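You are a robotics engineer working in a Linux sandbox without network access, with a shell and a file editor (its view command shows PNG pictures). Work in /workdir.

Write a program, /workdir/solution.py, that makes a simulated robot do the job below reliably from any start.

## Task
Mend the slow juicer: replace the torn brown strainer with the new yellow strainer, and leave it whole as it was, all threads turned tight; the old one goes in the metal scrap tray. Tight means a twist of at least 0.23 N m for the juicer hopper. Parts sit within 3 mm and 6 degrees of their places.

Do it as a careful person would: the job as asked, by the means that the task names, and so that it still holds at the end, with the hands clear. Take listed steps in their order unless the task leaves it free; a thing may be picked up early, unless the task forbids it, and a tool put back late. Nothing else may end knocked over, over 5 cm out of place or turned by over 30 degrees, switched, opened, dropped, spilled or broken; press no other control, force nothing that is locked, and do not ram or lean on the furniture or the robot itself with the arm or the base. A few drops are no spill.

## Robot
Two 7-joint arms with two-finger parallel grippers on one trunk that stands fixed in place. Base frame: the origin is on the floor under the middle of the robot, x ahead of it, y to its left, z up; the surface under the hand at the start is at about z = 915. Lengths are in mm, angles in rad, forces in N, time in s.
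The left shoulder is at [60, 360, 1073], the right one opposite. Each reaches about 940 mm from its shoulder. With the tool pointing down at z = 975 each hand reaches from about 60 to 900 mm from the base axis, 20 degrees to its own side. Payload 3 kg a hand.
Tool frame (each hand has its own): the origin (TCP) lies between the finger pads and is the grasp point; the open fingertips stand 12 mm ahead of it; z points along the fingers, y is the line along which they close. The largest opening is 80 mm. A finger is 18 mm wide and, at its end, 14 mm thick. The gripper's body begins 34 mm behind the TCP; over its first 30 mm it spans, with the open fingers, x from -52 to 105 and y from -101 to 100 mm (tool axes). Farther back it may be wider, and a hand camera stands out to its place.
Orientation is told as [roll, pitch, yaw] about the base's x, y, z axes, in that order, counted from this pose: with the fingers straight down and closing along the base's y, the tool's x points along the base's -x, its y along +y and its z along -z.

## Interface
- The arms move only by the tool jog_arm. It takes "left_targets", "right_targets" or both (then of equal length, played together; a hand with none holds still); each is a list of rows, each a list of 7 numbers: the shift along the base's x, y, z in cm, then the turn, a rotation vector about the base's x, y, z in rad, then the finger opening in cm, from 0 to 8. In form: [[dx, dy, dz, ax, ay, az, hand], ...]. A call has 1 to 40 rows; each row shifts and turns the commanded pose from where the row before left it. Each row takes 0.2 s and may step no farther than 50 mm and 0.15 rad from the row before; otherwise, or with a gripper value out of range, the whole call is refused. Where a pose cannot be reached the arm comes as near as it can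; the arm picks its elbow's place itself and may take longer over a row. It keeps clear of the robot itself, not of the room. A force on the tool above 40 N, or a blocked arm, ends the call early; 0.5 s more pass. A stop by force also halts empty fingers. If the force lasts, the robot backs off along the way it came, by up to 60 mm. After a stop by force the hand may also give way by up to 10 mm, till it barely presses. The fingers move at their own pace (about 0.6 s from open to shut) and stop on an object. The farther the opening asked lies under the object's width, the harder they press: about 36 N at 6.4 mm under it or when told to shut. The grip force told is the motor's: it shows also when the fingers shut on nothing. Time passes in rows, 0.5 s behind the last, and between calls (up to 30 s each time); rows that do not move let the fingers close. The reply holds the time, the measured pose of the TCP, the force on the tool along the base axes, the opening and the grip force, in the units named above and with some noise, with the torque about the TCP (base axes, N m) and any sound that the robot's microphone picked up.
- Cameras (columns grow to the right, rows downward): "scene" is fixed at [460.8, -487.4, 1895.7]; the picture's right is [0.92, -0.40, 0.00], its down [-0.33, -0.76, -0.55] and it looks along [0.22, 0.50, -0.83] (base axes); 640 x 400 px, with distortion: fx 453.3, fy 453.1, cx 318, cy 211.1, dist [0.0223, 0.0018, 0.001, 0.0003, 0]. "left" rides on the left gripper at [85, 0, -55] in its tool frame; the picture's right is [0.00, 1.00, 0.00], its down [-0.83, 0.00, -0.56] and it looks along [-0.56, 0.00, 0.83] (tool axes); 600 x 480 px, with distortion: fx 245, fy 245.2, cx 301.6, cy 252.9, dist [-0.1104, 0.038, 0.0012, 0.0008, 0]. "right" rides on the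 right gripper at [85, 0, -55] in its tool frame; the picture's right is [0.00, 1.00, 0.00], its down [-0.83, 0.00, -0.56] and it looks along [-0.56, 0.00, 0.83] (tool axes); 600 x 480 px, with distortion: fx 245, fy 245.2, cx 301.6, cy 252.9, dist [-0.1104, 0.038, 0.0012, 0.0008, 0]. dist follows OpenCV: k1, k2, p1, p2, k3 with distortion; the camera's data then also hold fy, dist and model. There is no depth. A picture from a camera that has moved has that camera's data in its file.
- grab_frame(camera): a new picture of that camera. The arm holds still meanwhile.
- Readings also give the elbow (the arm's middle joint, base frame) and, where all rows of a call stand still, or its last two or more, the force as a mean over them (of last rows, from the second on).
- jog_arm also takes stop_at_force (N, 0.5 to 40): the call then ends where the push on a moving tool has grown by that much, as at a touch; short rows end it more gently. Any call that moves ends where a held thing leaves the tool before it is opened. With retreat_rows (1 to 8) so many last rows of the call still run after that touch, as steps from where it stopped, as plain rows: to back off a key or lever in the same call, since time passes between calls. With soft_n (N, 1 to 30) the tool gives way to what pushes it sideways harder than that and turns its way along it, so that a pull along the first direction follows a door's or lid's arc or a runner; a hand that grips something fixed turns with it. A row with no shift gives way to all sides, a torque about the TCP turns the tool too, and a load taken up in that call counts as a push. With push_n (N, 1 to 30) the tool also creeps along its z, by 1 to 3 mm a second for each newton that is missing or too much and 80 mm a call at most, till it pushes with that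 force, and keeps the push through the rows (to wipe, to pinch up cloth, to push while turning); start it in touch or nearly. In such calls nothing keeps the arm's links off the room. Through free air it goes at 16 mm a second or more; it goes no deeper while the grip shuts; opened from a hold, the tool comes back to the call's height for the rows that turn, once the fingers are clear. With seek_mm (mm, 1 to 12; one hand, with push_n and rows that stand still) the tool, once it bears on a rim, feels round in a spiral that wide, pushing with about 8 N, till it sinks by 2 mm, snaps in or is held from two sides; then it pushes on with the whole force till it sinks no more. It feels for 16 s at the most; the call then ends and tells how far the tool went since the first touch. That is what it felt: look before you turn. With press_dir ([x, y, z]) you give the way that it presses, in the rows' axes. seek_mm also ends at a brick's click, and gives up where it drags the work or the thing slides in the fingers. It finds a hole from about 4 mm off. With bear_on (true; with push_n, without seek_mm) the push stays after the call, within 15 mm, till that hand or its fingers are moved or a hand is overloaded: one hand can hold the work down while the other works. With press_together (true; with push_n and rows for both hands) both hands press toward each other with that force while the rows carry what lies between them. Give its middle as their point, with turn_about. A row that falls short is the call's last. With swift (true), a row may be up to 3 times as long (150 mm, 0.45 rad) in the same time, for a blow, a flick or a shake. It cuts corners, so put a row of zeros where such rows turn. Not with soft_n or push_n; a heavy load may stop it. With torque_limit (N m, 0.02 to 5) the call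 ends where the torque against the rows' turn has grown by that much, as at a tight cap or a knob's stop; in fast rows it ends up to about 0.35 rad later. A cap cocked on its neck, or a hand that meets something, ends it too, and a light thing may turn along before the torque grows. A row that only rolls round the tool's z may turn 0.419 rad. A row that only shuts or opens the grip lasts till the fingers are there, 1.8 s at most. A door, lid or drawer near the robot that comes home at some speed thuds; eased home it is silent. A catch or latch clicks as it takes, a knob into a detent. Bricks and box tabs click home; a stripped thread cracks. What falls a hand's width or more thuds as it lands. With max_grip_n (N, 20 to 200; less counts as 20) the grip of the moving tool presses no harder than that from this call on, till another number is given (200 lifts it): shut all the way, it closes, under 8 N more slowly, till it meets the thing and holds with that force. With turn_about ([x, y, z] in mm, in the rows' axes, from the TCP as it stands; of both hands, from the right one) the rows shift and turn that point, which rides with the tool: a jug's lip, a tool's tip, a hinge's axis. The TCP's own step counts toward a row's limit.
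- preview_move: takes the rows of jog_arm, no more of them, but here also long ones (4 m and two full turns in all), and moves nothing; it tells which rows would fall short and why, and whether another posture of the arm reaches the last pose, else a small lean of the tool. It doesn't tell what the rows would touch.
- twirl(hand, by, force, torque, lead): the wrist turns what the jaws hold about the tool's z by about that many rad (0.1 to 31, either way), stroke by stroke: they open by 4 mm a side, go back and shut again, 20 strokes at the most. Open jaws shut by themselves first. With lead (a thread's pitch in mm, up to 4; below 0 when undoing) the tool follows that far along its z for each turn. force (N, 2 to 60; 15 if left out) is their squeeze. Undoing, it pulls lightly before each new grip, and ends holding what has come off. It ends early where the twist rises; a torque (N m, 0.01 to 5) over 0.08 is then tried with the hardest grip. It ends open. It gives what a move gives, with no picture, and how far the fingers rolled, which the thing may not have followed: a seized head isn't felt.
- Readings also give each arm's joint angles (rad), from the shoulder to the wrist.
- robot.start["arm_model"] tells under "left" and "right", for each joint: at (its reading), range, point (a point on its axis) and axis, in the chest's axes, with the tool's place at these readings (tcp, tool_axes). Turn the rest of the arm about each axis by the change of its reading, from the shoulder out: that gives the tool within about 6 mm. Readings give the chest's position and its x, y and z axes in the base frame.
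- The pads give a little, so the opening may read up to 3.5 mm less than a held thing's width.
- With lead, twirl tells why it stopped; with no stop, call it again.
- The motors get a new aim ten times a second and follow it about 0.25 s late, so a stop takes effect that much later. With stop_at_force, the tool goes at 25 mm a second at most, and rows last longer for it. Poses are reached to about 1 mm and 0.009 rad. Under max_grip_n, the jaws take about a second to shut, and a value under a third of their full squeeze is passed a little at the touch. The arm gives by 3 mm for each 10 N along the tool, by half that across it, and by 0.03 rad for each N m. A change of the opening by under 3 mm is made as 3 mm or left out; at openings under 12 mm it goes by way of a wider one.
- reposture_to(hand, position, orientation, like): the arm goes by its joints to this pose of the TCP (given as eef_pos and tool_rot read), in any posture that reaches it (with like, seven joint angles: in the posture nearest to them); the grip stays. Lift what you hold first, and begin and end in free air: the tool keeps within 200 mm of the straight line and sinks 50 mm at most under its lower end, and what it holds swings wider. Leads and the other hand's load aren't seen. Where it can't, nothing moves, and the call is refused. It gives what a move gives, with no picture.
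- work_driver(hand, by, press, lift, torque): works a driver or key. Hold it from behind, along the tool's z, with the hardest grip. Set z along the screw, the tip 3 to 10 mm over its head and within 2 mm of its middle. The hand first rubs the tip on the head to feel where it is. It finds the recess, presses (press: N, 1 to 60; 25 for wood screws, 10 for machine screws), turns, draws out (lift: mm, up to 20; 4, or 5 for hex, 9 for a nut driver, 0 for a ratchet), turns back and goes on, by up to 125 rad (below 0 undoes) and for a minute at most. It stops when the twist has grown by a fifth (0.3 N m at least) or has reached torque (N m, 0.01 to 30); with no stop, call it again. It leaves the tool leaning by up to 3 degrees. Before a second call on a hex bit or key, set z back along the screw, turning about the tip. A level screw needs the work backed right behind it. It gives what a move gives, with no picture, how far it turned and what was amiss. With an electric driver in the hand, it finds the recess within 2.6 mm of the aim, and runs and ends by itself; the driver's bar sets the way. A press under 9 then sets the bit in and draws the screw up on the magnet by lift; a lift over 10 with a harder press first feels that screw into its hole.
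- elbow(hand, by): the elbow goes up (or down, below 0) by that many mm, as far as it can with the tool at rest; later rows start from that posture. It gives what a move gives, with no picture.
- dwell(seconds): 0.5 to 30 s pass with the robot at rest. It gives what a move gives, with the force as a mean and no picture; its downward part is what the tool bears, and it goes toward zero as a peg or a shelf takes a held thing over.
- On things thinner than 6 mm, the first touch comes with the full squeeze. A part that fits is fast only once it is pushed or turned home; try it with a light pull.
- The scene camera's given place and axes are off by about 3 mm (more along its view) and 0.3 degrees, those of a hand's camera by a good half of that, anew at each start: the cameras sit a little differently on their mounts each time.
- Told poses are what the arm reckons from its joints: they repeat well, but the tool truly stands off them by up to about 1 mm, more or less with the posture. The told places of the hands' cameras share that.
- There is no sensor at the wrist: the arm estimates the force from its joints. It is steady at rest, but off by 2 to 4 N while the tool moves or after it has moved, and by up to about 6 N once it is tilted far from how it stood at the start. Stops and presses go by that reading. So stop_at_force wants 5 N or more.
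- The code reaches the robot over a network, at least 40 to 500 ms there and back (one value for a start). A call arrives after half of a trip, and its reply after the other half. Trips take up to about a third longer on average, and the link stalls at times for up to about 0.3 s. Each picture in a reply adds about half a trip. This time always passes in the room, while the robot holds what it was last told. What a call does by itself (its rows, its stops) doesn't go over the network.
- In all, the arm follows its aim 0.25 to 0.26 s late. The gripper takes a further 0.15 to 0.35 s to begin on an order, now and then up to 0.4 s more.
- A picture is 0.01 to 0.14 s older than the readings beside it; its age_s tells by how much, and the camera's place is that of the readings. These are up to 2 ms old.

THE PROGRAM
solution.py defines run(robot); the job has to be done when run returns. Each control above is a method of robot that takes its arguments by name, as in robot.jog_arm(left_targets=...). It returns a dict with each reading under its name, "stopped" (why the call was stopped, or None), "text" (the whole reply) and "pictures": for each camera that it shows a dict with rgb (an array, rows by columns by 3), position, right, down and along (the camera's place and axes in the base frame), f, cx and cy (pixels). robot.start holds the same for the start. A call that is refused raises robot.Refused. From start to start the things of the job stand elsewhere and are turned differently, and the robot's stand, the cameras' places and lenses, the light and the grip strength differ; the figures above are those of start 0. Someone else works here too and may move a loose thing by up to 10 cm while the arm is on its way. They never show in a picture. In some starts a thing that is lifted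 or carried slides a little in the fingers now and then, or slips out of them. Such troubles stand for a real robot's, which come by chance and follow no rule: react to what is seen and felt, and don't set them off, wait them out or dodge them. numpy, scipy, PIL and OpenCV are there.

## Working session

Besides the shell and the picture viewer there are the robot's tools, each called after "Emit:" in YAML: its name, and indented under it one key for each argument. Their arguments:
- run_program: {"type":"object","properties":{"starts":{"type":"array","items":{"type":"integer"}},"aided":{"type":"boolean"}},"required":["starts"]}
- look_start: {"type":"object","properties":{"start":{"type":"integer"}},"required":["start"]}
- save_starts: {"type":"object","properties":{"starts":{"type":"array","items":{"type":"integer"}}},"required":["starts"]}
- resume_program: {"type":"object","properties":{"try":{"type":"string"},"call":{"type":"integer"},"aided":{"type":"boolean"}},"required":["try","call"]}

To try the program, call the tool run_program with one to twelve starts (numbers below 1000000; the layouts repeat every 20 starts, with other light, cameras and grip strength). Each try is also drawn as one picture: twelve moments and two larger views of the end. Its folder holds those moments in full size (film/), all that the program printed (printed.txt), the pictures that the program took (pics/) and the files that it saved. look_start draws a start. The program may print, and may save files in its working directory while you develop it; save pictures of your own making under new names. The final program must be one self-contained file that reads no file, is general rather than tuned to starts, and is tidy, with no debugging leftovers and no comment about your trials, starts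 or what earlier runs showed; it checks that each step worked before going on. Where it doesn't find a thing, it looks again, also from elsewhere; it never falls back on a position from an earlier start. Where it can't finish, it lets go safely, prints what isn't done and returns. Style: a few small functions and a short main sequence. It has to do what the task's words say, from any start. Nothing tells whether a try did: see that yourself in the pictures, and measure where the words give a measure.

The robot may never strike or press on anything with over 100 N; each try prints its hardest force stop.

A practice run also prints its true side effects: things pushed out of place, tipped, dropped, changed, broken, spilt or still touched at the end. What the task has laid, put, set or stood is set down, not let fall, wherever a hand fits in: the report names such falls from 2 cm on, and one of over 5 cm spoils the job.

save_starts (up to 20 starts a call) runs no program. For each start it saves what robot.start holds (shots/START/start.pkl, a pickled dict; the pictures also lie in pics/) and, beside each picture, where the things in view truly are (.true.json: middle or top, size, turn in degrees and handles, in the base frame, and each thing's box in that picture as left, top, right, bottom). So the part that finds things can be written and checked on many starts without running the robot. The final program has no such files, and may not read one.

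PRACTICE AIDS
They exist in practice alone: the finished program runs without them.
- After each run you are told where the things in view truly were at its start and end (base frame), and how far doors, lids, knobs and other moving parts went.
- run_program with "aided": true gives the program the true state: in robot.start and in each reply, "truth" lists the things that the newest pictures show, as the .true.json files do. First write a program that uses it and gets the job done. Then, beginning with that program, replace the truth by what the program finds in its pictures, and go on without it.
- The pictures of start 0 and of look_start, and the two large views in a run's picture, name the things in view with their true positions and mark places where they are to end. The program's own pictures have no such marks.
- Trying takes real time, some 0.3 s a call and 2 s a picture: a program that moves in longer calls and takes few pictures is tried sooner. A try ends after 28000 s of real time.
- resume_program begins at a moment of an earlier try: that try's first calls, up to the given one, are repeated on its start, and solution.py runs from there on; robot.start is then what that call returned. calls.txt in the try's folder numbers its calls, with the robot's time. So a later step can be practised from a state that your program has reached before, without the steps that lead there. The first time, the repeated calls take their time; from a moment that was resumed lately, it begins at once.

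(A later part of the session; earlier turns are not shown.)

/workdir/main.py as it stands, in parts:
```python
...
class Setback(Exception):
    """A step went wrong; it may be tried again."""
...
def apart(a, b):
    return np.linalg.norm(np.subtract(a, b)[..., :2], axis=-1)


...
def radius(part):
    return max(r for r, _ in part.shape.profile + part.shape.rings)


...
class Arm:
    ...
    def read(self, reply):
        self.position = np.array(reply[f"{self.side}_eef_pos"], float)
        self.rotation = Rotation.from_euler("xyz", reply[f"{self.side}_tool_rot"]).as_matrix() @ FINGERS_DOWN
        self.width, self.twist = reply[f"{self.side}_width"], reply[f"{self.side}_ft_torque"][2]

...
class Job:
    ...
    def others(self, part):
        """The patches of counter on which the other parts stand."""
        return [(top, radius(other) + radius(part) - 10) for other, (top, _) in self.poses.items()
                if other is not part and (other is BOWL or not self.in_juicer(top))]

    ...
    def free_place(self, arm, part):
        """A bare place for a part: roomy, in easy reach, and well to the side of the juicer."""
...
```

```bash
cd /workdir; sed -n 330,760p main.py
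```

```text
        else:
            self.fingers(part.loose)
        return pose

    def steady_twist(self):
        twists = []
        for _ in range(4):
            self.read(self.robot.dwell(seconds=0.5))
            twists.append(self.twist)
        return np.mean(twists)

    def look(self):
        self.jog([[0] * 6 + [self.opening]])
        picture = self.robot.grab_frame(camera=self.side)["pictures"][self.side]
        return View(picture, self.width, self.rotation @ self.camera_error)

    def measure_load(self, view):
        """Update the pose of the load in the fingers, where it may have slid."""
        top, axis = self.position + self.rotation @ self.load_top, self.rotation @ self.load_axis
        if self.load.shape.round_from == -np.inf:
            top, axis = best_fit(view, self.load.shape, [(top - slide * axis, axis) for slide in (0, 3, 6)],
                                 (2, 3, 0.04)) or (top, axis)
        self.load_top, self.load_axis = (top - self.position) @ self.rotation, axis @ self.rotation

    def outward(self, point):
        return unit((point - self.shoulder) * LEVEL)

    def facing(self, point, spin=0.0, reaching=()):
        """Fingers down at a point, spun about their axis, and leaning outward as far as the reach demands."""
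        for lean in np.arange(0, 0.6, 0.05):
            wrist = np.array([[-np.sin(lean), -np.cos(lean)], [np.cos(lean), -np.sin(lean)]]) @ [207, 88]
            if all(np.hypot(apart(p, self.shoulder) + wrist[0], p[2] - self.shoulder[2] + wrist[1]) < 710
                   for p in (point, *reaching)):
                angles = [heading(self.outward(point)), -lean, spin]
                return Rotation.from_euler("ZYZ", angles).as_matrix() @ FINGERS_DOWN
        raise Setback(f"a place is out of the {self.side} arm's reach")

    def holding_at(self, top, spin=0.0):
        """The tool's pose that holds the load upright with its top at this point."""
        level = tipped_to(self.rotation @ self.load_axis).T @ self.rotation
        rotation = turn(UP * (heading(self.outward(top)) + spin - heading(-level[:, 0]))) @ level
        return top - rotation @ self.load_top, rotation


# ---------------------------------------------------------------- the job

class Job:
    def __init__(self, robot):
        self.left, self.right = Arm(robot, "left"), Arm(robot, "right")
        self.poses = {}  # where each part that is not in a hand was last known to be
        self.counter = {}  # the bare places within each arm's sight
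        self.juicer = self.tray = None

    def in_juicer(self, top):
        return apart(top, self.juicer) < 60 and top[2] > BOWL.seat - 40

    def seat(self, part):
        return at_height(self.juicer, part.seat)

    def floor(self, points, part=None):
        """The lowest height at which the TCP may pass these points, with or without a part in the hand."""
        stack = max(top[2] for other, (top, _) in self.poses.items() if other is not part)
        hanging = height(part) + part.grip if part else 12
        return hanging + np.interp(apart(points, self.juicer), [165, 265], [stack + 18, COUNTER + 125])

    def travel(self, arm, goal, rotation):
        """Up, across and down again, clear of the juicer and of what stands on the counter."""
        floor = partial(self.floor, part=arm.load)
        if apart(goal, arm.position) > 30:
            if arm.position[2] < floor(arm.position) - 2:
                arm.move(at_height(arm.position, floor(arm.position)))
            arm.move(goal, rotation, floor=floor)
        if np.linalg.norm(goal - arm.position) > 3 or not np.allclose(rotation, arm.rotation, atol=0.02):
            arm.move(goal, rotation)

    def withdraw(self, arm):
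        if self.poses:
            self.travel(arm, arm.lookouts[0], FINGERS_DOWN)

    def scan(self, arm, finder, name):
        """Look from one high place after another until the finder has a result."""
        for lookout in arm.lookouts:
            arm.move(lookout, FINGERS_DOWN)
            view, centre = arm.look(), lookout + [120, 0, 0]
            if arm not in self.counter:
                self.counter[arm] = free_counter(view, centre)
            found = finder(view, centre)
            if found is not None:
                return found
        raise Setback(f"the {name} was not found")

    def survey(self):
        self.tray = self.scan(self.right, partial(locate_tray, half=330, least=0.72), "scrap tray")
        self.right.move(self.right.lookouts[0], FINGERS_DOWN)
        spare = self.scan(self.left, lambda view, centre: locate(
            view, BASKET._replace(least=0.65), at_height(centre, COUNTER + 78), 330), NEW.name)
        self.juicer, _ = self.scan(self.left, lambda view, centre: locate(
            view, WHOLE_LID, at_height(centre, HOPPER.seat), 330), "juicer")
        self.poses = {part: (self.seat(part), UP) for part in (BOWL, OLD, AUGER, HOPPER, PUSHER)}
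        self.poses[NEW] = spare[0], UP
        self.calibrate(self.left, WHOLE_LID, self.seat(HOPPER), 62)

    def calibrate(self, arm, shape, top, above):
        """See the juicer from three sides; that tells its axis from the error in the camera's place."""
        equations, sightings = [], []
        for spin in (1.4, 0, -1.4):
            place = top + above * UP - 25 * arm.outward(top)
            self.travel(arm, place, arm.facing(place, spin))
            view = arm.look()
            found = locate(view, shape, top, 30) or locate(view, shape, top, 120)
            if not found:
                raise Setback("the juicer was not seen from close by")
            top = at_height(found[0], top[2])
            equations.append(np.c_[np.eye(3)[:, :2], -arm.rotation])
            sightings.append(found[0] - top[2] * UP)
        solution = np.linalg.lstsq(np.vstack(equations), np.concatenate(sightings), rcond=None)[0]
        if np.abs(np.vstack(equations) @ solution - np.concatenate(sightings)).max() > 3:
            raise Setback("the views of the juicer disagree")
        arm.camera_error = arm.camera_error + solution[2:]
        self.shift_juicer(np.r_[solution[:2], 0])

    def shift_juicer(self, place):
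        for part, (top, axis) in self.poses.items():
            if self.in_juicer(top):
                self.poses[part] = top + (place - self.juicer) * LEVEL, axis
        self.juicer = place

    def look_over(self, arm, top):
        """Views of the surroundings of a place: from right above it, then from beside that."""
        for aside in ([0, 0], [-90, 0], [0, 130], [0, -130]):
            place = top + turn(UP * heading(arm.outward(top))) @ [*aside, 90 if self.in_juicer(top) else 150]
            place[2] = max(place[2], self.floor(place) + 25)
            self.travel(arm, place, arm.facing(place))
            yield arm.look()

    def others(self, part):
        """The patches of counter on which the other parts stand."""
        return [(top, radius(other) + radius(part) - 10) for other, (top, _) in self.poses.items()
                if other is not part and (other is BOWL or not self.in_juicer(top))]

    def find_again(self, arm, part):
        top, _ = self.poses[part]
        for view in self.look_over(arm, top):
            found = None
            if apart(top, self.juicer) < 120:
                found = locate(view, part.shape, self.seat(part), 30)
            found = found or locate(view, part.shape, at_height(top, COUNTER + height(part)), 180, self.others(part))
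            if found:
                return found
        raise Setback(f"the {part.name} was not found")

    def find_juicer_again(self, arm):
        part = next(p for p in (HOPPER, NEW, OLD, BOWL) if p in self.poses and self.in_juicer(self.poses[p][0]))
        for view in self.look_over(arm, self.seat(part)):
            found = locate(view, part.shape, self.seat(part), 150)
            if found:
                return self.shift_juicer(found[0])
        raise Setback("the juicer was not found")

    def approach(self, arm, part, destination):
        """Hover over a part, following it until a close look confirms its pose; returns the tool's rotation."""
        for _ in range(6):
            top, axis = self.poses[part]
            hover = top + 44 * axis - 15 * arm.outward(top)
            spin = 0.0
            if not self.in_juicer(top) and apart(top, self.juicer) < 280:  # the hand's short side to the juicer
                spin = np.clip(heading(self.juicer - top) - heading(arm.outward(top)), -2.2, 1.9)
                hover = top + 44 * axis + 15 * unit((top - self.juicer) * LEVEL)
            carrying = [at_height(p, self.floor(p, part)) for p in (top, destination)]
            rotation = tipped_to(axis) @ arm.facing(hover, spin, carrying)
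            self.travel(arm, hover, rotation)
            close = locate(arm.look(), part.shape, top, 30)
            self.poses[part] = new_top, new_axis = close or self.find_again(arm, part)
            if close and np.linalg.norm(new_top - top) < 5 and np.linalg.norm(new_axis - axis) < 0.06:
                return tipped_to(new_axis) @ tipped_to(axis).T @ rotation
        raise Setback(f"the {part.name} could not be pinned down")

    def pick(self, arm, part, destination):
        arm.fingers(part.loose)
        rotation = self.approach(arm, part, destination)
        top, axis = self.poses[part]
        arm.settle(top + 22 * axis, rotation)
        arm.move(top + part.grip * axis, step=4, touch=10)
        if np.linalg.norm(top + part.grip * axis - arm.position) > 3:
            raise Setback(f"the fingers met something on their way to the {part.name}")
        arm.fingers(part.firm)
        if abs(arm.width - part.width) > 3:
            raise Setback(f"the fingers missed the {part.name}")
        del self.poses[part]
        arm.load, arm.load_axis = part, axis @ arm.rotation
        arm.load_top = (top - arm.position) @ arm.rotation * [1, 0, 1]  # the fingers have centred it
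        if part is HOPPER and self.in_juicer(top):
            arm.move(arm.position + 2.6 * UP, turn(1.8 * UP) @ arm.rotation)
        if arm.move(arm.position + (part.entry + 5 if self.in_juicer(top) else 15) * UP, step=5, touch=15):
            self.poses[part] = arm.release()
            raise Setback(f"the {part.name} did not come free")

    def free_place(self, arm, part):
        """A bare place for a part: roomy, in easy reach, and well to the side of the juicer."""
        places, room = self.counter[arm]
        room = room - radius(part)
        for middle, least in self.others(part):
            room = np.minimum(room, apart(places, middle) - least - 20)
        away, reach = apart(places, self.juicer), apart(places, arm.shoulder)
        aside = abs(np.cross(unit((places - arm.shoulder) * LEVEL + 1e-6), self.juicer - arm.shoulder)[:, 2])
        merit = (np.minimum(room, 40) - 0.5 * np.maximum(reach - 720, 0) - 0.2 * np.maximum(320 - away, 0)
                 + 0.05 * np.minimum(aside, 400) - 0.2 * np.maximum(away - 520, 0))
        merit[(room < 8) | (reach > 800) | (reach < 350) | (away < 210)] = -np.inf
        if merit.max() == -np.inf:
            raise Setback(f"there is no room for the {part.name}")
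        return places[merit.argmax()]

    def set_down(self, arm, ground):
        """Lower the load until it stands on the ground at this point, and let go."""
        part = arm.load
        top = ground + height(part) * UP
        self.travel(arm, *arm.holding_at(top + 28 * UP))
        if not arm.move(arm.position - 40 * UP, step=3, touch=7):
            raise Setback(f"the {part.name} met no ground")
        self.poses[part] = at_height(arm.release()[0], top[2]), UP
        arm.move(arm.position + 45 * UP)

    def park(self, arm):
        self.set_down(arm, self.free_place(arm, arm.load))

    def scrap(self, arm):
        for _ in range(5):
            self.travel(arm, *arm.holding_at(at_height(self.tray, COUNTER + 200)))
            view = arm.look()
            arm.measure_load(view)
            expected, self.tray = self.tray, locate_tray(view, self.tray, 150, 0.42)
            if self.tray is None:
                self.tray = expected
                raise Setback("the scrap tray was not seen under the hand")
            if apart(self.tray, expected) < 12:
                break
        self.set_down(arm, at_height(self.tray, TRAY_FLOOR))
        for view in self.look_over(arm, self.poses[OLD][0]):
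            strainer, tray = locate(view, BASKET, self.poses[OLD][0], 60), locate_tray(view, self.tray, 60, 0.35)
            if strainer and tray is not None:
                self.poses[OLD], self.tray = strainer, tray
                if apart(strainer[0], tray) < 30 and strainer[1][2] > 0.98:
                    return
                break
        raise Setback("the torn strainer does not stand in the tray")

    def insert(self, arm):
        """Lower the load into its seat in the juicer; where it catches, lift it and aim anew."""
        part = arm.load
        spin = 1.6 if part is HOPPER else 0.0
        over = self.floor(self.juicer, part) - part.grip
        self.travel(arm, *arm.holding_at(at_height(self.juicer, over)))
        for nudge in ([0, 0], [0, 0], [1.3, 0], [-1.3, 0], [0, 1.3], [0, -1.3]):
            arm.move(*arm.holding_at(at_height(self.juicer, over), spin))
            view = arm.look()
            arm.measure_load(view)
            neck = part is PUSHER and best_fit(view, FUNNEL, [(self.seat(HOPPER), UP)], (3, 0.5, 0.003))
            seat = at_height(neck[0] if neck else self.juicer, part.seat) + [*nudge, 0]
            if over - seat[2] > part.entry + 25 and arm.move(*arm.holding_at(seat + (part.entry + 14) * UP, spin), 5, touch=7):
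                continue
            arm.settle(*arm.holding_at(seat + (part.entry + 8) * UP, spin), arm.load_top - height(part) * arm.load_axis)
            touched = arm.move(arm.position - (part.entry + 15) * UP, step=3, touch=7)
            if touched and (arm.position + arm.rotation @ arm.load_top)[2] < part.seat + part.entry / 2 + 1:
                return
            arm.move(at_height(arm.position, arm.holding_at(at_height(seat, over))[0][2]), step=10)
        raise Setback(f"the {part.name} does not go into its seat")

    def tighten(self, arm):
        """Screw the hopper down until its twist has grown; returns whether it did."""
        slack = arm.steady_twist()
        arm.move(arm.position - 2.2 * UP, turn(-1.4 * UP) @ arm.rotation)
        for _ in range(12):
            tight = arm.steady_twist() - slack > TIGHT
            arm.move(arm.position, turn(-0.07 * UP) @ arm.rotation)
            if tight:
                return True
        return False

    def install(self, arm):
        part = arm.load
        self.insert(arm)
        fast = part is not HOPPER or self.tighten(arm)
        arm.release()
        self.poses[part] = self.seat(part), UP
        arm.move(self.seat(part) + 44 * UP)
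        arm.move(arm.position - 15 * arm.outward(self.juicer), arm.facing(arm.position))
        found = locate(arm.look(), part.shape, self.seat(part), 30)
        if not found or np.linalg.norm(found[0] - self.seat(part)) > 4 or found[1][2] < np.cos(0.07) or not fast:
            raise Setback(f"the {part.name} is not {'seated' if fast else 'tight'}")

    def transfer(self, arm, part, deliver):
        """Pick a part up and deliver it; after a setback, free the hand, look again and start anew."""
        for attempts_left in reversed(range(5)):
            try:
                self.pick(arm, part, self.juicer if deliver == self.install else self.poses[part][0])
                return deliver(arm)
            except Setback:
                if not attempts_left:
                    raise
                self.recover(arm, part)

    def recover(self, arm, part):
        if arm.load:
            self.park(arm)
            self.find_juicer_again(arm)
            return
        arm.fingers(part.loose)
        lost = part not in self.poses
        if lost:
            top = self.seat(part) if self.in_juicer(arm.position) else at_height(arm.position, COUNTER + height(part))
            self.poses[part] = top, UP
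        arm.move(at_height(arm.position, max(arm.position[2], self.poses[part][0][2] + 44)))
        if lost:
            self.poses[part] = self.find_again(arm, part)

    def discard_old(self):
        """The arm on the tray's side takes the torn strainer out."""
        self.withdraw(self.left)
        self.calibrate(self.right, BASKET, self.seat(OLD), 48)
        self.transfer(self.right, OLD, self.scrap)
        self.withdraw(self.right)

    def finish(self):
        """Put down whatever is still held and take the hands away."""
        for arm in (self.left, self.right):
            try:
                if arm.load:
                    self.park(arm)
                self.withdraw(arm)
            except Setback as setback:
                print(f"The {arm.side} hand is not clear: {setback}.")


def run(robot):
    job = Job(robot)
    steps = [("find the juicer, the new strainer and the tray", job.survey)]
    steps += [(f"take the {part.name} off", partial(job.transfer, job.left, part, job.park))
              for part in (PUSHER, HOPPER, AUGER)]
    steps += [("put the torn strainer in the tray", job.discard_old)]
    steps += [(f"fit the {part.name}", partial(job.transfer, job.left, part, job.install))
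              for part in (NEW, AUGER, HOPPER, PUSHER)]
    try:
        while steps:
            steps[0][1]()
            steps.pop(0)
    except (Setback, robot.Refused) as reason:
        print(f"Stopped because {reason}. Not done: {'; '.join(name for name, _ in steps)}.")
    job.finish()
```

```bash
cd /workdir; cat dbg_tail.py; cat t9.py; cat L.py; cat vis.py
```

```text
# ======== practice logging (not part of the final program)
import pickle, time as _time, builtins, traceback
_OUT=open('out.txt','w'); _PICS=[]; _TR={}; _N=[0]
def _log(*a): builtins.print(*a,file=_OUT,flush=True)
class _Spy:
    def __init__(s,r): s._r=r; s.start=r.start; s.Refused=r.Refused
    def __getattr__(s,n):
        def f(**kw):
            r=getattr(s._r,n)(**kw); _N[0]+=1
            for t in r.get('truth') or []: _TR[t['name']]=t
            if n!='grab_frame':
                a='right' if 'right_targets' in kw else 'left'
                k=len(kw.get(a+'_targets',[]))
                ex=[l for l in r['text'].split('\n') if not l.startswith(('time','left','right','chest','stopped','stops so'))]
                _log(f"  {_N[0]} {a[0]}{k} t={r['time']} p={r[a+'_eef_pos']} r={r[a+'_tool_rot']} F={r[a+'_wrist_force']} Tz={r[a+'_ft_torque'][2]} w={r[a+'_width']}",('STOP '+r['stopped'][8:130]) if r['stopped'] else '',ex or '')
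            else: s.truth=r.get('truth')
            return r
        return f
_look=Arm.look
def _l(self):
    v=_look(self); pic=dict(v.picture); pic['png']=cv2.imencode('.png',pic.pop('rgb'))[1]
    _PICS.append(dict(name=str(len(_PICS)),pic=pic,truth=self.robot.truth or [],p=self.position,R=self.rotation,width=self.width,err=self.camera_error,call=_N[0])); _log('  PIC',len(_PICS)-1); return v
Arm.look=_l
_names={id(v):k for k,v in list(globals().items()) if isinstance(v,Shape)}
_TN={'PLUG':[('juicer pusher',40)],'FUNNEL':[('juicer hopper',42.5)],'WHOLE_LID':[('juicer hopper',42.5)],'SCREW':[('juicer auger',36)],'BASKET':[('new yellow strainer',36),('torn brown strainer',36)]}
_bf=best_fit
def best_fit(view,shape,guesses,slack):
    p=_bf(view,shape,guesses,slack); n=_names.get(id(shape),'BASKET')
    q=p or _bf(view,shape._replace(least=-9),guesses,slack) if guesses else None
    if q:
        sc=fit(view,shape,*q,slack,())[0]
        er=[q[0]-h*q[1]-_TR[k]['centre'] for k,h in _TN.get(n,[]) if k in _TR]
        _log('  FIT' if p else '  NOFIT',n,'%.2f'%sc,q[0].round(1),np.degrees(q[1][:2]).round(1),'err '+str(min(er,key=np.linalg.norm).round(1)) if er else '')
    else: _log('  NOFIT',n,'no guesses')
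    return p
_lt=locate_tray
def locate_tray(view,centre,half,least):
    sc,m,_=search(view,tray_outline,at_height(centre,TRAY_RIM),half,np.radians(range(0,90,6)))[0]; _log('  TRAY %.2f'%sc,m.round()); return m if sc>least else None
def _wrap(cls,n):
    g=getattr(cls,n)
    def f(self,*a,**k):
        _log('>',n,*[x.name if isinstance(x,Part) else x.side if isinstance(x,Arm) else x.round(1) for x in a if isinstance(x,(Part,Arm,np.ndarray))])
        try: r=g(self,*a,**k)
        except Setback as e:
            if not getattr(e,'told',0): e.told=1; _log('SETBACK',n,e); builtins.print('setback:',e)
            raise
        if n=='calibrate': _log('  CAL',a[0].camera_error.round(1),self.juicer.round(1))
        if n=='steady_twist': _log('  TWIST %.2f'%r,_TR.get('slow juicer',{}).get('yaw'))
        return r
    setattr(cls,n,f)
for _n in [n for n in vars(Job) if n in ('survey','calibrate','find_again','find_juicer_again','pick','set_down','scrap','insert','tighten','install','recover','finish','stand_up')]: _wrap(Job,_n)
_wrap(Arm,'steady_twist')
_run=run
def run(robot):
    try: _run(_Spy(robot))
    except Exception: _log(traceback.format_exc()); builtins.print(traceback.format_exc()[-900:])
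    finally: pickle.dump(_PICS,open('log.pkl','wb')); _log('END')
import pickle,numpy as np,cv2,time
from main import *
from t4 import truth
from vis import save
ims=[]
class R: pass
for s in range(20):
    st=pickle.load(open(f'shots/{s}/start.pkl','rb')); T=truth(s); r=R(); r.start=st
    job=Job(r); v=View(st['pictures']['left'],80,0); c=np.array([600,300,0.]); t0=time.time()
    job.counter[job.left]=free_counter(v,c)
    sp=locate(v,BASKET._replace(least=0.65),at_height(c,993),330); job.juicer,_=locate(v,WHOLE_LID,at_height(c,1195),330)
    vr=View(st['pictures']['right'],80,0); tr=locate_tray(vr,np.array([600,-300,0.]),330,0.72)
    job.poses={p:(job.seat(p),UP) for p in (BOWL,OLD,AUGER,HOPPER,PUSHER)}; job.poses[NEW]=sp
    pl,room=job.counter[job.left]; im=sample(v.picture['rgb'],v.project(pl).reshape(240,240,2)).copy(); im[room.reshape(240,240)==0]//=2
    im=cv2.resize(im,None,fx=2,fy=2); o=[]
    for p in (PUSHER,HOPPER,AUGER):
        q=job.free_place(job.left,p); job.poses[p]=(q+height(p)*UP,UP); o.append(q[:2].astype(int).tolist())
        cv2.circle(im,(int((q[1]-300+480)/2),int((q[0]-600+480)/2)),int(radius(p)/2),(0,255,0),1)
    ims.append(im[440:120:-1,479:100:-1])
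    print(s,apart(job.juicer,T['juicer hopper']['centre']).round(1),apart(sp[0],T['new yellow strainer']['centre']).round(1),tr is not None and apart(tr,T['scrap tray']['top']).round(1),o,'%.1f'%(time.time()-t0))
save(ims,5)
import pickle, glob, cv2, numpy as np
from vis import *
RUNS=sorted(glob.glob('runs/01[012]_start*'))
def log(run):
    out={}
    for e in pickle.load(open(run+'/log.pkl','rb')):
        e['pic']['rgb']=cv2.imdecode(e['pic']['png'],1)
        for k in ('position','right','down','along'): e['pic'][k]=np.array(e['pic'][k],float)
        e['T']={t['name']:t for t in e['truth']}
        out[e['name']]=e
    return out
import numpy as np, cv2, pickle
def K_of(p): return np.array([[p['f'],0,p['cx']],[0,p['fy'],p['cy']],[0,0,1]])
def axes(p): return np.array([p['right'],p['down'],p['along']],float)
def project(p,X):
    X=np.asarray(X,float); q=(X-p['position'])@axes(p).T
    z=np.maximum(q[...,2],1e-3); x=q[...,0]/z; y=q[...,1]/z
    k1,k2,p1,p2,k3=p['dist']; r2=x*x+y*y
    g=1+r2*(k1+r2*(k2+r2*k3))
    u=x*g+2*p1*x*y+p2*(r2+2*x*x); v=y*g+p1*(r2+2*y*y)+2*p2*x*y
    return np.stack([p['f']*u+p['cx'],p['fy']*v+p['cy']],-1)
def rays(p,uv):
    n=cv2.undistortPointsIter(np.asarray(uv,float).reshape(-1,1,2),K_of(p),np.asarray(p['dist'],float),None,None,(3,30,1e-8)).reshape(-1,2)
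    d=np.c_[n,np.ones(len(n))]@axes(p); return d/np.linalg.norm(d,axis=1,keepdims=True)
def sample(p,X):
    uv=project(p,X).astype(np.float32)
    return cv2.remap(p['rgb'],uv[...,0],uv[...,1],cv2.INTER_CUBIC)
def plane(p,c,z,half,res):
    g=np.arange(-half,half,res)
    X,Y=np.meshgrid(c[0]-g,c[1]-g,indexing='ij')
    return sample(p,np.stack([X,Y,np.full_like(X,z)],-1))
def vplane(p,c,half,z0,z1,res):
    d=np.array(c[:2])-p['position'][:2]; d/=np.linalg.norm(d); s=np.array([d[1],-d[0]])
    Z,S=np.meshgrid(np.arange(z1,z0,-res),np.arange(-half,half,res),indexing='ij')
    return sample(p,np.stack([c[0]+s[0]*S,c[1]+s[1]*S,Z],-1))
def load(f): return pickle.load(open(f,'rb'))['pic']
def gamma(im,g=0.6): return (255*(im/255.)**g).astype(np.uint8)
def save(ims,cols=None,f='pics/m.png'):
    cols=cols or len(ims)
    h=max(i.shape[0] for i in ims); w=max(i.shape[1] for i in ims)
    rows=(len(ims)+cols-1)//cols
    o=np.zeros((h*rows,w*cols,3),np.uint8)
    for k,i in enumerate(ims): o[h*(k//cols):h*(k//cols)+i.shape[0],w*(k%cols):w*(k%cols)+i.shape[1]]=i if i.ndim==3 else i[...,None]
    cv2.imwrite(f,o[...,::-1])
def ticks(im,half,res):
    im=im.copy(); c=int(half/res)
    for r in range(-half,half+1,10):
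        k=c+int(r/res)
        cv2.line(im,(k,c-(12 if r%50==0 else 5)),(k,c+(12 if r%50==0 else 5)),(0,255,0),1); cv2.line(im,(c-(12 if r%50==0 else 5),k),(c+(12 if r%50==0 else 5),k),(0,255,0),1)
    return im
def vticks(im,half,z0,z1,res):
    im=im.copy()
    for z in range(int(z0//10*10+10),int(z1),10):
        k=int((z1-z)/res); cv2.putText(im,str(z),(2,k+4),0,0.4,(0,255,0))
        for r in range(-half//10*10+10,half,10): cv2.circle(im,(int((r+half)/res),k),2 if r==0 else 1,(0,255,0),-1)
    return im
```

View /workdir/start0/pics/000_scene.png

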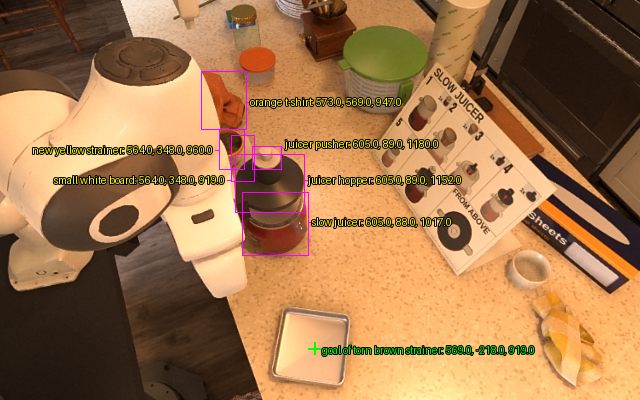

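View /workdir/pics/m.png

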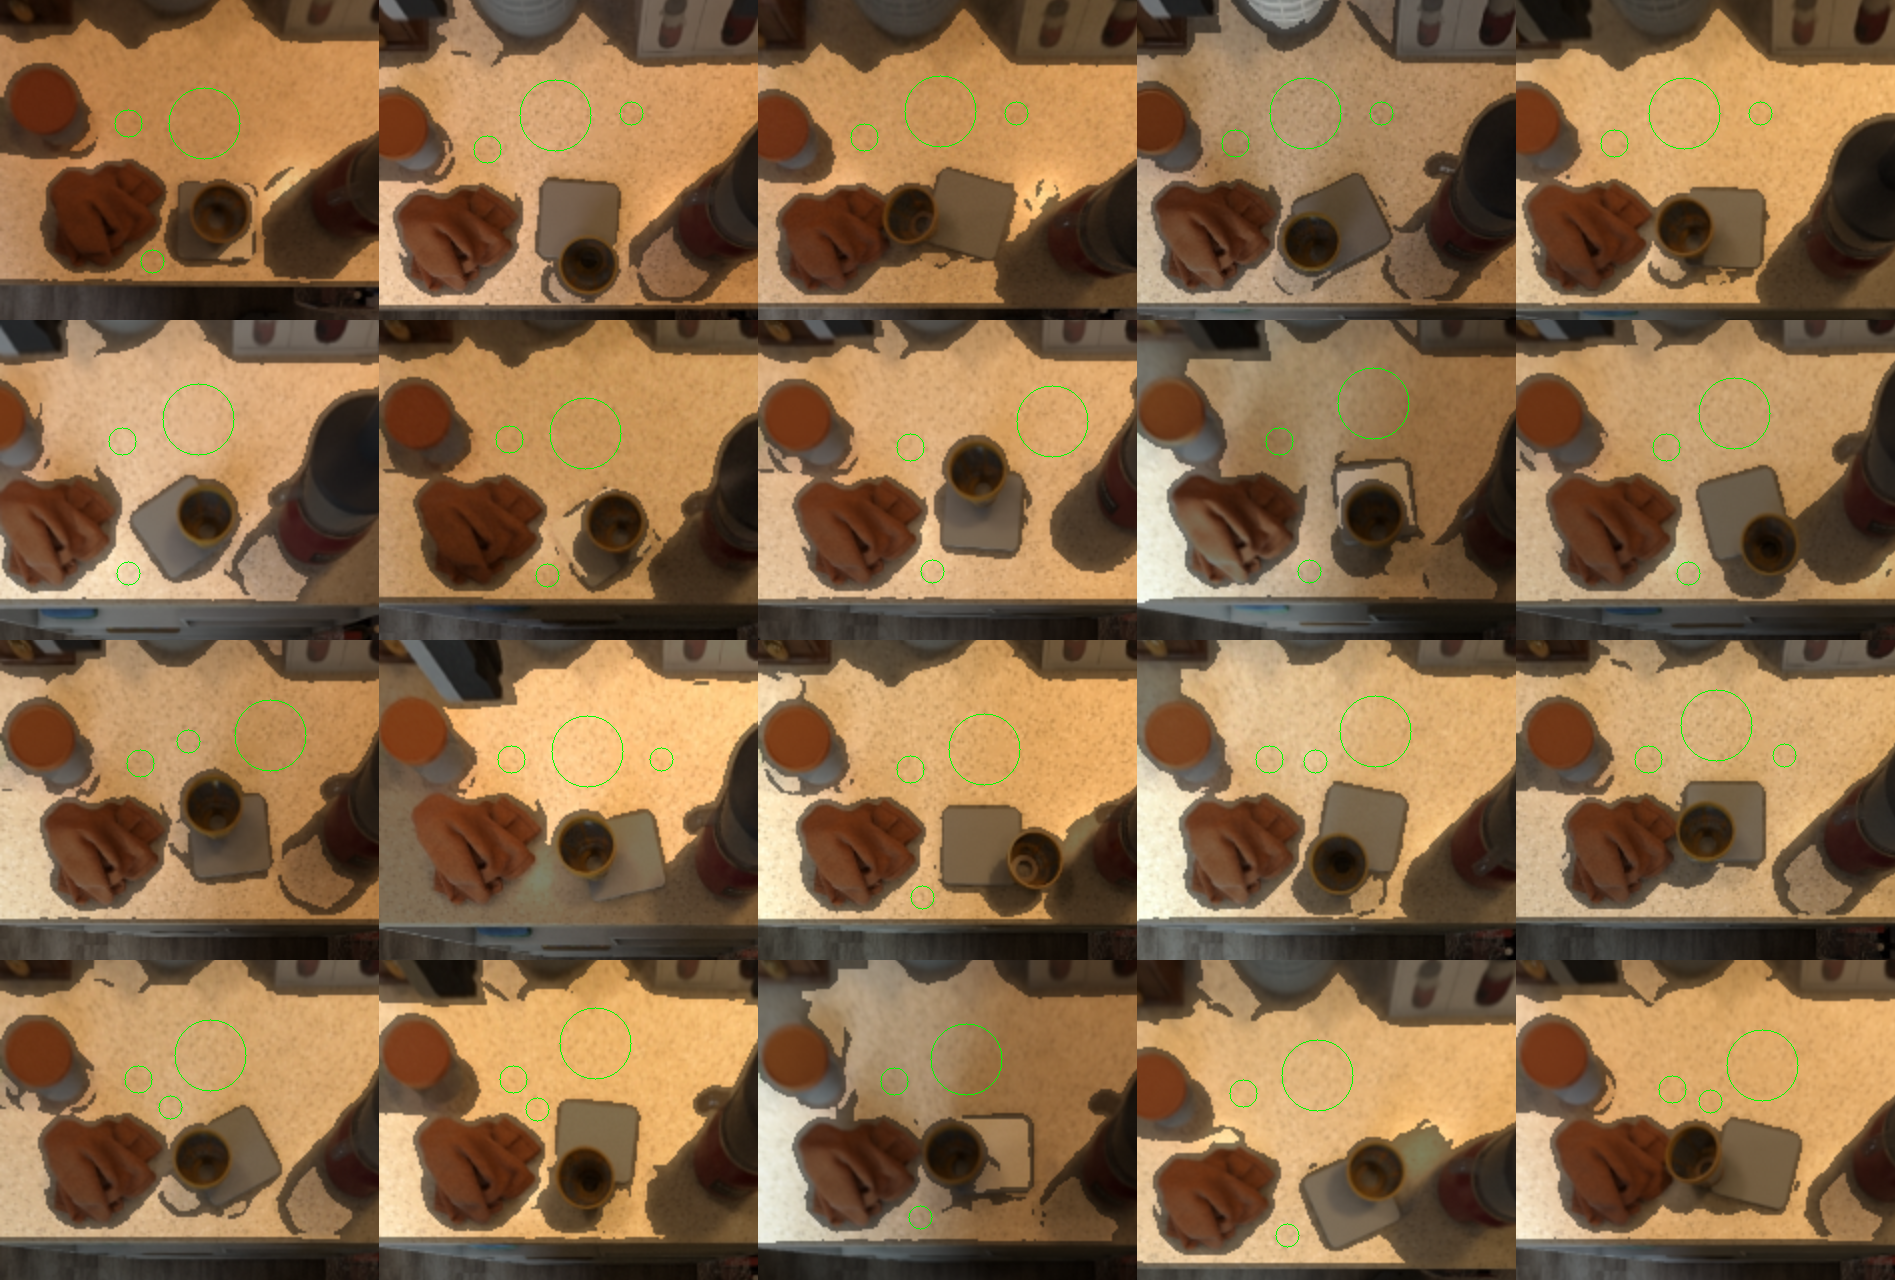

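```bash
cd /workdir; python - <<'E'
s=open('main.py').read()
a=s.index("    def free_place"); b=s.index("    def set_down")
s=s[:a]+'''    def free_place(self, arm, part):
        """A bare place for a part: roomy, in easy reach, back from the edge and well clear of the juicer."""
        places, room = self.counter[arm]
        for middle, least in self.others(part):
            room = np.minimum(room, apart(places, middle) - least + radius(part) - 20)
        room = room - radius(part)
        away, reach = apart(places, self.juicer), apart(places, arm.shoulder)
        merit = (np.minimum(room, 30) - 0.2 * np.maximum(reach - 740, 0) - 0.3 * np.maximum(620 - reach, 0)
                 - 0.3 * np.maximum(250 - away, 0) + 0.04 * np.minimum(away, 480) - 0.1 * np.maximum(away - 520, 0))
        merit[(room < 8) | (reach > 810) | (reach < 350) | (away < 210)] = -np.inf
        if merit.max() == -np.inf:
            raise Setback(f"there is no room for the {part.name}")
        return places[merit.argmax()]

'''+s[b:]
open('main.py','w').write(s)
E
python t9.py
```

```text
0 5.1 5.4 3.5 [[770, 538], [798, 398], [790, 258]] 16.2
1 2.2 11.5 2.5 [[698, 570], [790, 462], [798, 322]] 15.3
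2 1.2 9.1 4.7 [[722, 570], [794, 446], [798, 306]] 16.1
3 1.9 2.8 5.7 [[702, 578], [790, 466], [798, 326]] 16.5
4 3.7 2.8 1.6 [[702, 570], [794, 458], [798, 318]] 15.5
5 2.4 6.3 4.5 [[750, 630], [786, 490], [798, 350]] 16.4
6 2.1 1.7 2.5 [[750, 514], [798, 378], [790, 238]] 16.7
7 1.9 4.3 2.9 [[746, 506], [822, 222], [798, 426]] 16.8
8 1.7 3.2 2.9 [[750, 498], [838, 386], [790, 254]] 16.8
9 2.2 13.0 8.6 [[754, 518], [798, 382], [798, 242]] 16.6
10 3.2 3.8 5.1 [[750, 526], [838, 414], [794, 282]] 16.4
11 3.4 3.4 0.7 [[754, 514], [798, 378], [790, 238]] 16.5
12 2.3 9.3 4.7 [[742, 494], [798, 362], [786, 222]] 16.1
13 1.2 9.8 4.5 [[754, 530], [818, 402], [794, 262]] 15.2
14 3.3 2.9 3.8 [[778, 526], [822, 390], [794, 254]] 15.1
15 1.5 2.8 3.5 [[754, 514], [798, 378], [790, 238]] 15.3
16 3.7 9.0 5.7 [[778, 526], [826, 390], [790, 254]] 15.3
17 3.7 2.7 2.9 [[746, 510], [798, 378], [790, 238]] 15.0
18 2.4 1.0 2.5 [[722, 558], [794, 434], [662, 486]] 16.4
19 2.6 5.2 4.3 [[746, 494], [798, 362], [786, 222]] 15.0
```

View /workdir/pics/m.png

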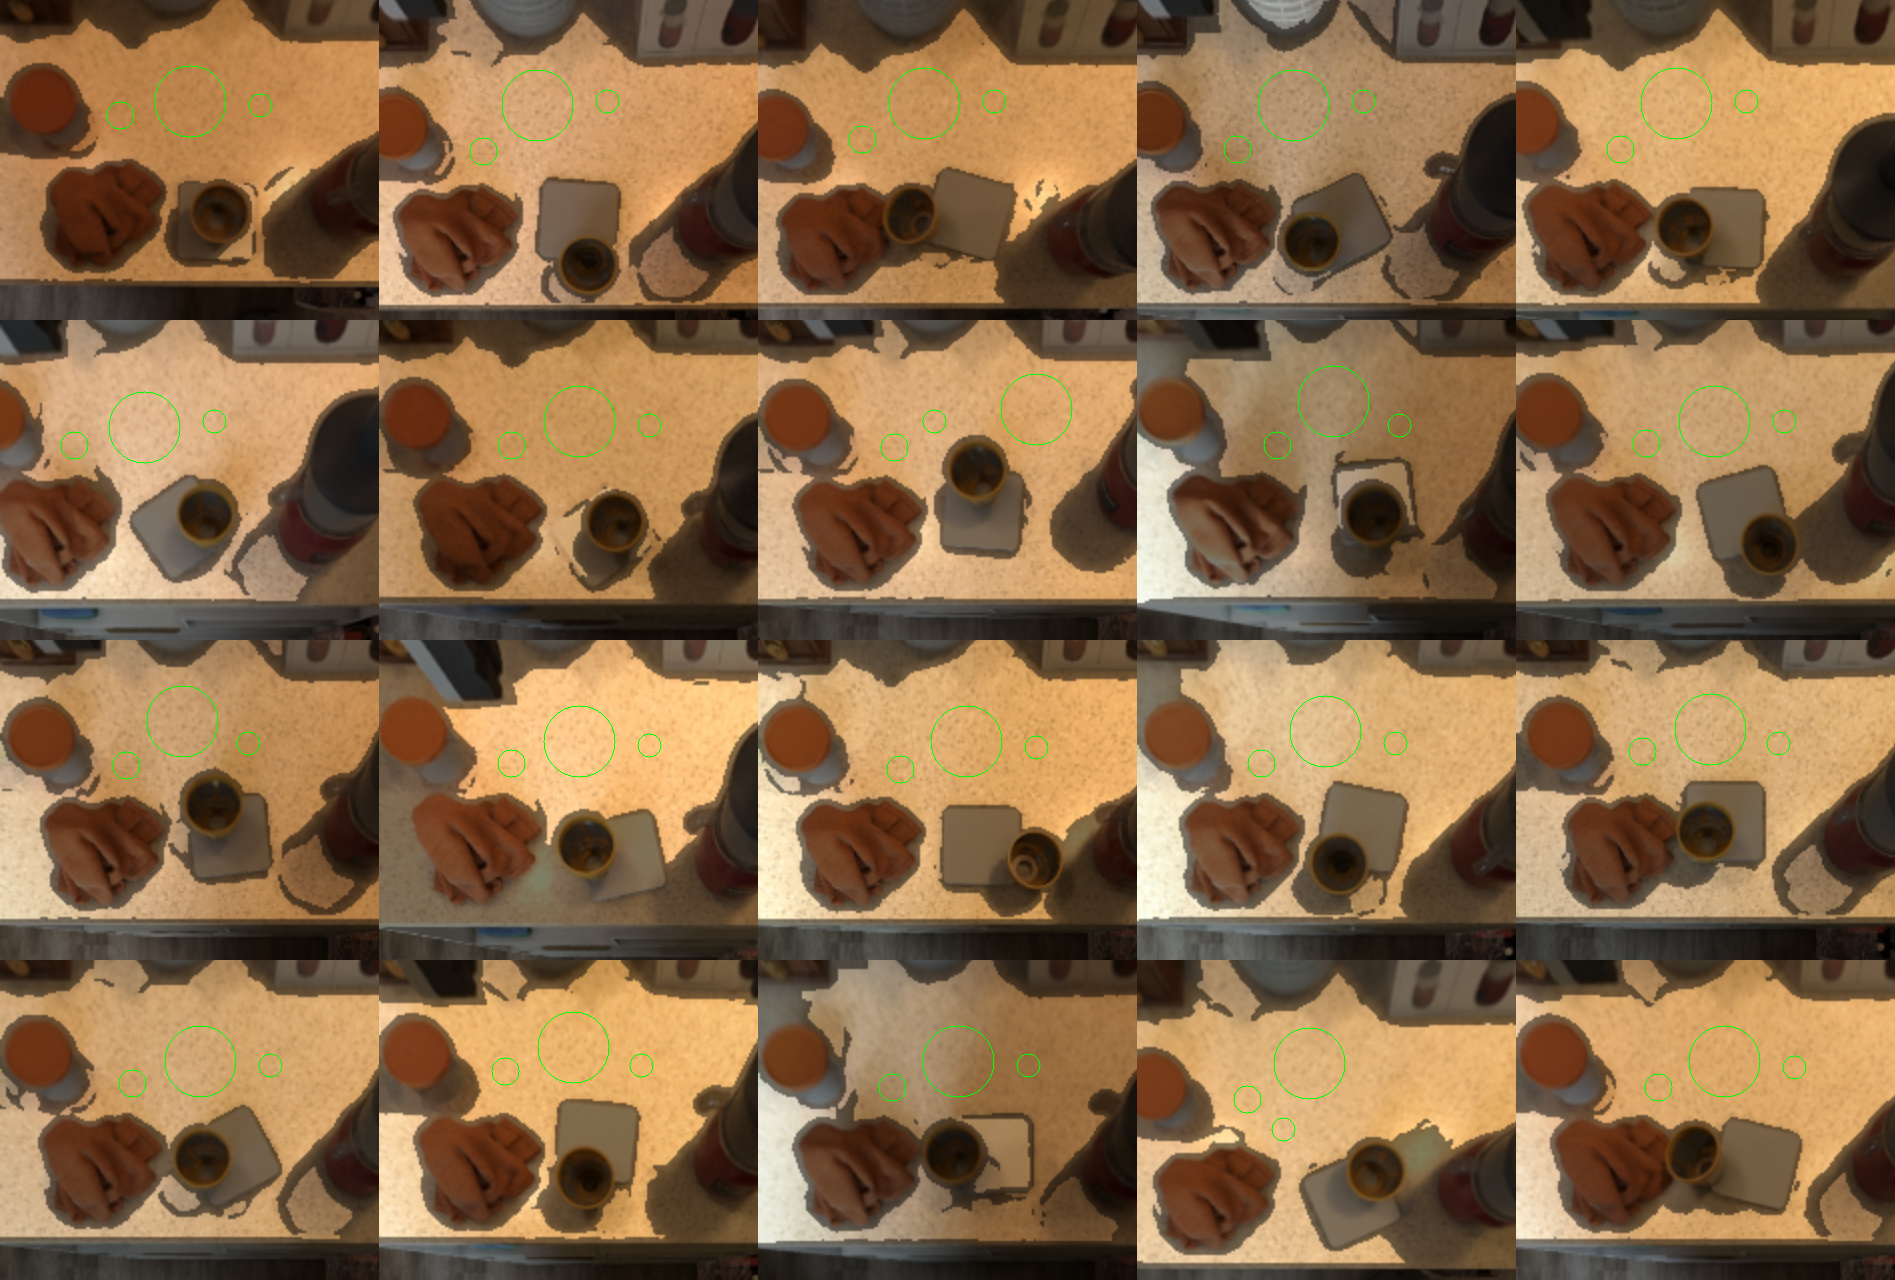

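```bash
cd /workdir; cat main.py dbg_tail.py > solution.py; python -c "import solution"; rm -f out.txt
```

```text
(no output)
```

Emit:
run_program:
  starts: [0,1,7,12]
  aided: true

```text
start 0: the program ran to its end; ended at 360 s after 220 calls; force stops 0; side effects: none; picture: runs/017_start0/film.png
truly, at the start (base frame, mm): slow juicer middle [605.0, 88.0, 1017.0], turned -73.0 degrees; new yellow strainer middle [564.0, 348.0, 960.0], turned -91.0 degrees; juicer pusher middle [605.0, 89.0, 1180.0], turned -73.0 degrees; juicer hopper middle [605.0, 89.0, 1152.0], turned -73.0 degrees; torn brown strainer middle [605.0, 89.0, 1082.0], turned -73.0 degrees; scrap tray top [569.0, -218.0, 919.0], turned -122.0 degrees; small white board middle [564.0, 348.0, 919.0], turned -91.0 degrees; orange t-shirt middle [573.0, 569.0, 947.0], its own corners (two of the hem, then the upper outer ends) [[494.0, 565.0, 916.0], [566.0, 573.0, 916.0], [622.0, 471.0, 916.0], [518.0, 646.0, 916.0]], the middle of its top edge [657.0, 546.0, 920.0], 20% lying open
truly, at the end (base frame, mm): slow juicer middle [605.0, 88.0, 1017.0], turned -77.0 degrees; new yellow strainer middle [605.0, 89.0, 1082.0], turned -43.0 degrees; juicer pusher middle [605.0, 89.0, 1180.0], turned -72.0 degrees; juicer hopper middle [605.0, 89.0, 1152.0], turned -75.0 degrees; torn brown strainer middle [566.0, -217.0, 955.0], turned -97.0 degrees; scrap tray top [569.0, -218.0, 919.0], turned -122.0 degrees; small white board middle [564.0, 348.0, 919.0], turned -91.0 degrees; metal scrap tray middle [569.0, -218.0, 929.0], turned -122.0 degrees
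truly, parts that move: hand coffee mill crank turns from 0 (shut) to 360 (open) degrees: 0 at the start, 0 to 0 on the way, 0 at the end; salad spinner lid turns from 0 (shut) to 100 (open) degrees: -0 at the start, -0 to -0 on the way, -0 at the end; hand coffee mill grounds drawer slides from 0 (shut) to 75 (open) mm: 0 at the start, 0 to 0 on the way, 0 at the end; salad spinner basket turns from 0 (shut) to 90 (open) degrees: 0 at the start, 0 to 0 on the way, 0 at the end; salad spinner crank turns from 0 (shut) to 360 (open) degrees: -0 at the start, -0 to -0 on the way, -0 at the end

start 1: the program ran to its end; ended at 400 s after 221 calls; force stops 0; side effects: none; picture: runs/017_start1/film.png
truly, at the start (base frame, mm): slow juicer middle [554.0, 112.0, 1017.0], turned -91.0 degrees; new yellow strainer middle [474.0, 363.0, 958.0], turned -16.0 degrees; juicer pusher middle [554.0, 113.0, 1180.0], turned -91.0 degrees; juicer hopper middle [554.0, 113.0, 1152.0], turned -91.0 degrees; torn brown strainer middle [554.0, 113.0, 1082.0], turned -91.0 degrees; scrap tray top [503.0, -164.0, 919.0], turned -97.0 degrees; metal scrap tray middle [503.0, -164.0, 929.0], turned -97.0 degrees; small white board middle [562.0, 382.0, 919.0], turned -94.0 degrees
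truly, at the end (base frame, mm): slow juicer middle [554.0, 114.0, 1017.0], turned -94.0 degrees; new yellow strainer middle [555.0, 115.0, 1082.0], turned 22.0 degrees; juicer pusher middle [554.0, 115.0, 1180.0], turned -91.0 degrees; juicer hopper middle [554.0, 115.0, 1152.0], turned -93.0 degrees; torn brown strainer middle [504.0, -164.0, 955.0], turned -92.0 degrees; scrap tray top [503.0, -164.0, 919.0], turned -97.0 degrees; small white board middle [562.0, 382.0, 919.0], turned -94.0 degrees; metal scrap tray middle [503.0, -164.0, 929.0], turned -97.0 degrees
truly, parts that move: salad spinner lid turns from 0 (shut) to 100 (open) degrees: -0 at the start, -0 to -0 on the way, -0 at the end; salad spinner basket turns from 0 (shut) to 90 (open) degrees: 0 at the start, 0 to 0 on the way, 0 at the end; salad spinner crank turns from 0 (shut) to 360 (open) degrees: -0 at the start, -0 to -0 on the way, -0 at the end; hand coffee mill grounds drawer slides from 0 (shut) to 75 (open) mm: 0 at the start, 0 to 0 on the way, 0 at the end

start 7: the program ran to its end; ended at 97 s after 47 calls; force stops 0; side effects: juicer hopper is still touched; picture: runs/017_start7/film.png
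truly, at the start (base frame, mm): slow juicer middle [656.0, 33.0, 1017.0], turned -157.0 degrees; new yellow strainer middle [658.0, 331.0, 960.0], turned 12.0 degrees; juicer pusher middle [657.0, 34.0, 1180.0], turned -157.0 degrees; juicer hopper middle [657.0, 34.0, 1152.0], turned -157.0 degrees; torn brown strainer middle [657.0, 34.0, 1082.0], turned -157.0 degrees; scrap tray top [568.0, -210.0, 919.0], turned -65.0 degrees
truly, at the end (base frame, mm): slow juicer middle [656.0, 34.0, 1017.0], turned -157.0 degrees; new yellow strainer middle [658.0, 331.0, 960.0], turned 12.0 degrees; juicer auger middle [656.0, 34.0, 1092.0], turned -157.0 degrees; juicer pusher middle [750.0, 506.0, 955.0], turned -117.0 degrees; juicer hopper middle [742.0, 130.0, 1189.0], turned -102.0 degrees; torn brown strainer middle [657.0, 34.0, 1082.0], turned -157.0 degrees; scrap tray top [568.0, -210.0, 919.0], turned -65.0 degrees; small white board middle [621.0, 333.0, 919.0], turned -94.0 degrees; leaflet middle [1038.0, 5.0, 1048.0], turned -90.0 degrees; metal scrap tray middle [568.0, -210.0, 929.0], turned -65.0 degrees; salad spinner crank middle [1080.0, 275.0, 983.0], turned to -0.0 degrees (shut 0.0, open 360.0)
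truly, parts that move: salad spinner lid turns from 0 (shut) to 100 (open) degrees: -0 at the start, -0 to -0 on the way, -0 at the end; hand coffee mill grounds drawer slides from 0 (shut) to 75 (open) mm: 0 at the start, 0 to 0 on the way, 0 at the end; salad spinner basket turns from 0 (shut) to 90 (open) degrees: 0 at the start, 0 to 0 on the way, 0 at the end; salad spinner crank turns from 0 (shut) to 360 (open) degrees: -0 at the start, -0 to -0 on the way, -0 at the end
setback: the left hand did not get where it was sent
setback: the left hand did not get where it was sent
Stopped because the left hand did not get where it was sent. Not done: take the hopper off; take the auger off; put the torn strainer in the tray; fit the new strainer; fit the auger; fit the hopper; fit the pusher.
setback: the left hand did not get where it was sent
The left hand is not clear: the left hand did not get where it was sent.

start 12: the program ran to its end; ended at 407 s after 226 calls; force stops 0; side effects: none; picture: runs/017_start12/film.png
truly, at the start (base frame, mm): slow juicer middle [576.0, 41.0, 1017.0], turned -98.0 degrees; new yellow strainer middle [542.0, 243.0, 957.0], turned -180.0 degrees; juicer pusher middle [576.0, 42.0, 1180.0], turned -98.0 degrees; juicer hopper middle [576.0, 42.0, 1152.0], turned -98.0 degrees; torn brown strainer middle [576.0, 42.0, 1082.0], turned -98.0 degrees; scrap tray top [537.0, -183.0, 919.0], turned -90.0 degrees
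truly, at the end (base frame, mm): slow juicer middle [576.0, 45.0, 1017.0], turned -107.0 degrees; new yellow strainer middle [577.0, 47.0, 1082.0], turned -141.0 degrees; juicer pusher middle [576.0, 47.0, 1180.0], turned -98.0 degrees; juicer hopper middle [576.0, 46.0, 1152.0], turned -105.0 degrees; torn brown strainer middle [537.0, -182.0, 955.0], turned -115.0 degrees; scrap tray top [537.0, -183.0, 919.0], turned -90.0 degrees; small white board middle [589.0, 335.0, 919.0], turned -91.0 degrees; metal scrap tray middle [537.0, -183.0, 929.0], turned -90.0 degrees
truly, parts that move: salad spinner lid turns from 0 (shut) to 100 (open) degrees: -0 at the start, -0 to -0 on the way, -0 at the end; salad spinner basket turns from 0 (shut) to 90 (open) degrees: 0 at the start, 0 to 0 on the way, 0 at the end; hand coffee mill grounds drawer slides from 0 (shut) to 75 (open) mm: 0 at the start, 0 to 0 on the way, 0 at the end; salad spinner crank turns from 0 (shut) to 360 (open) degrees: -0 at the start, -0 to -0 on the way, -0 at the end
```

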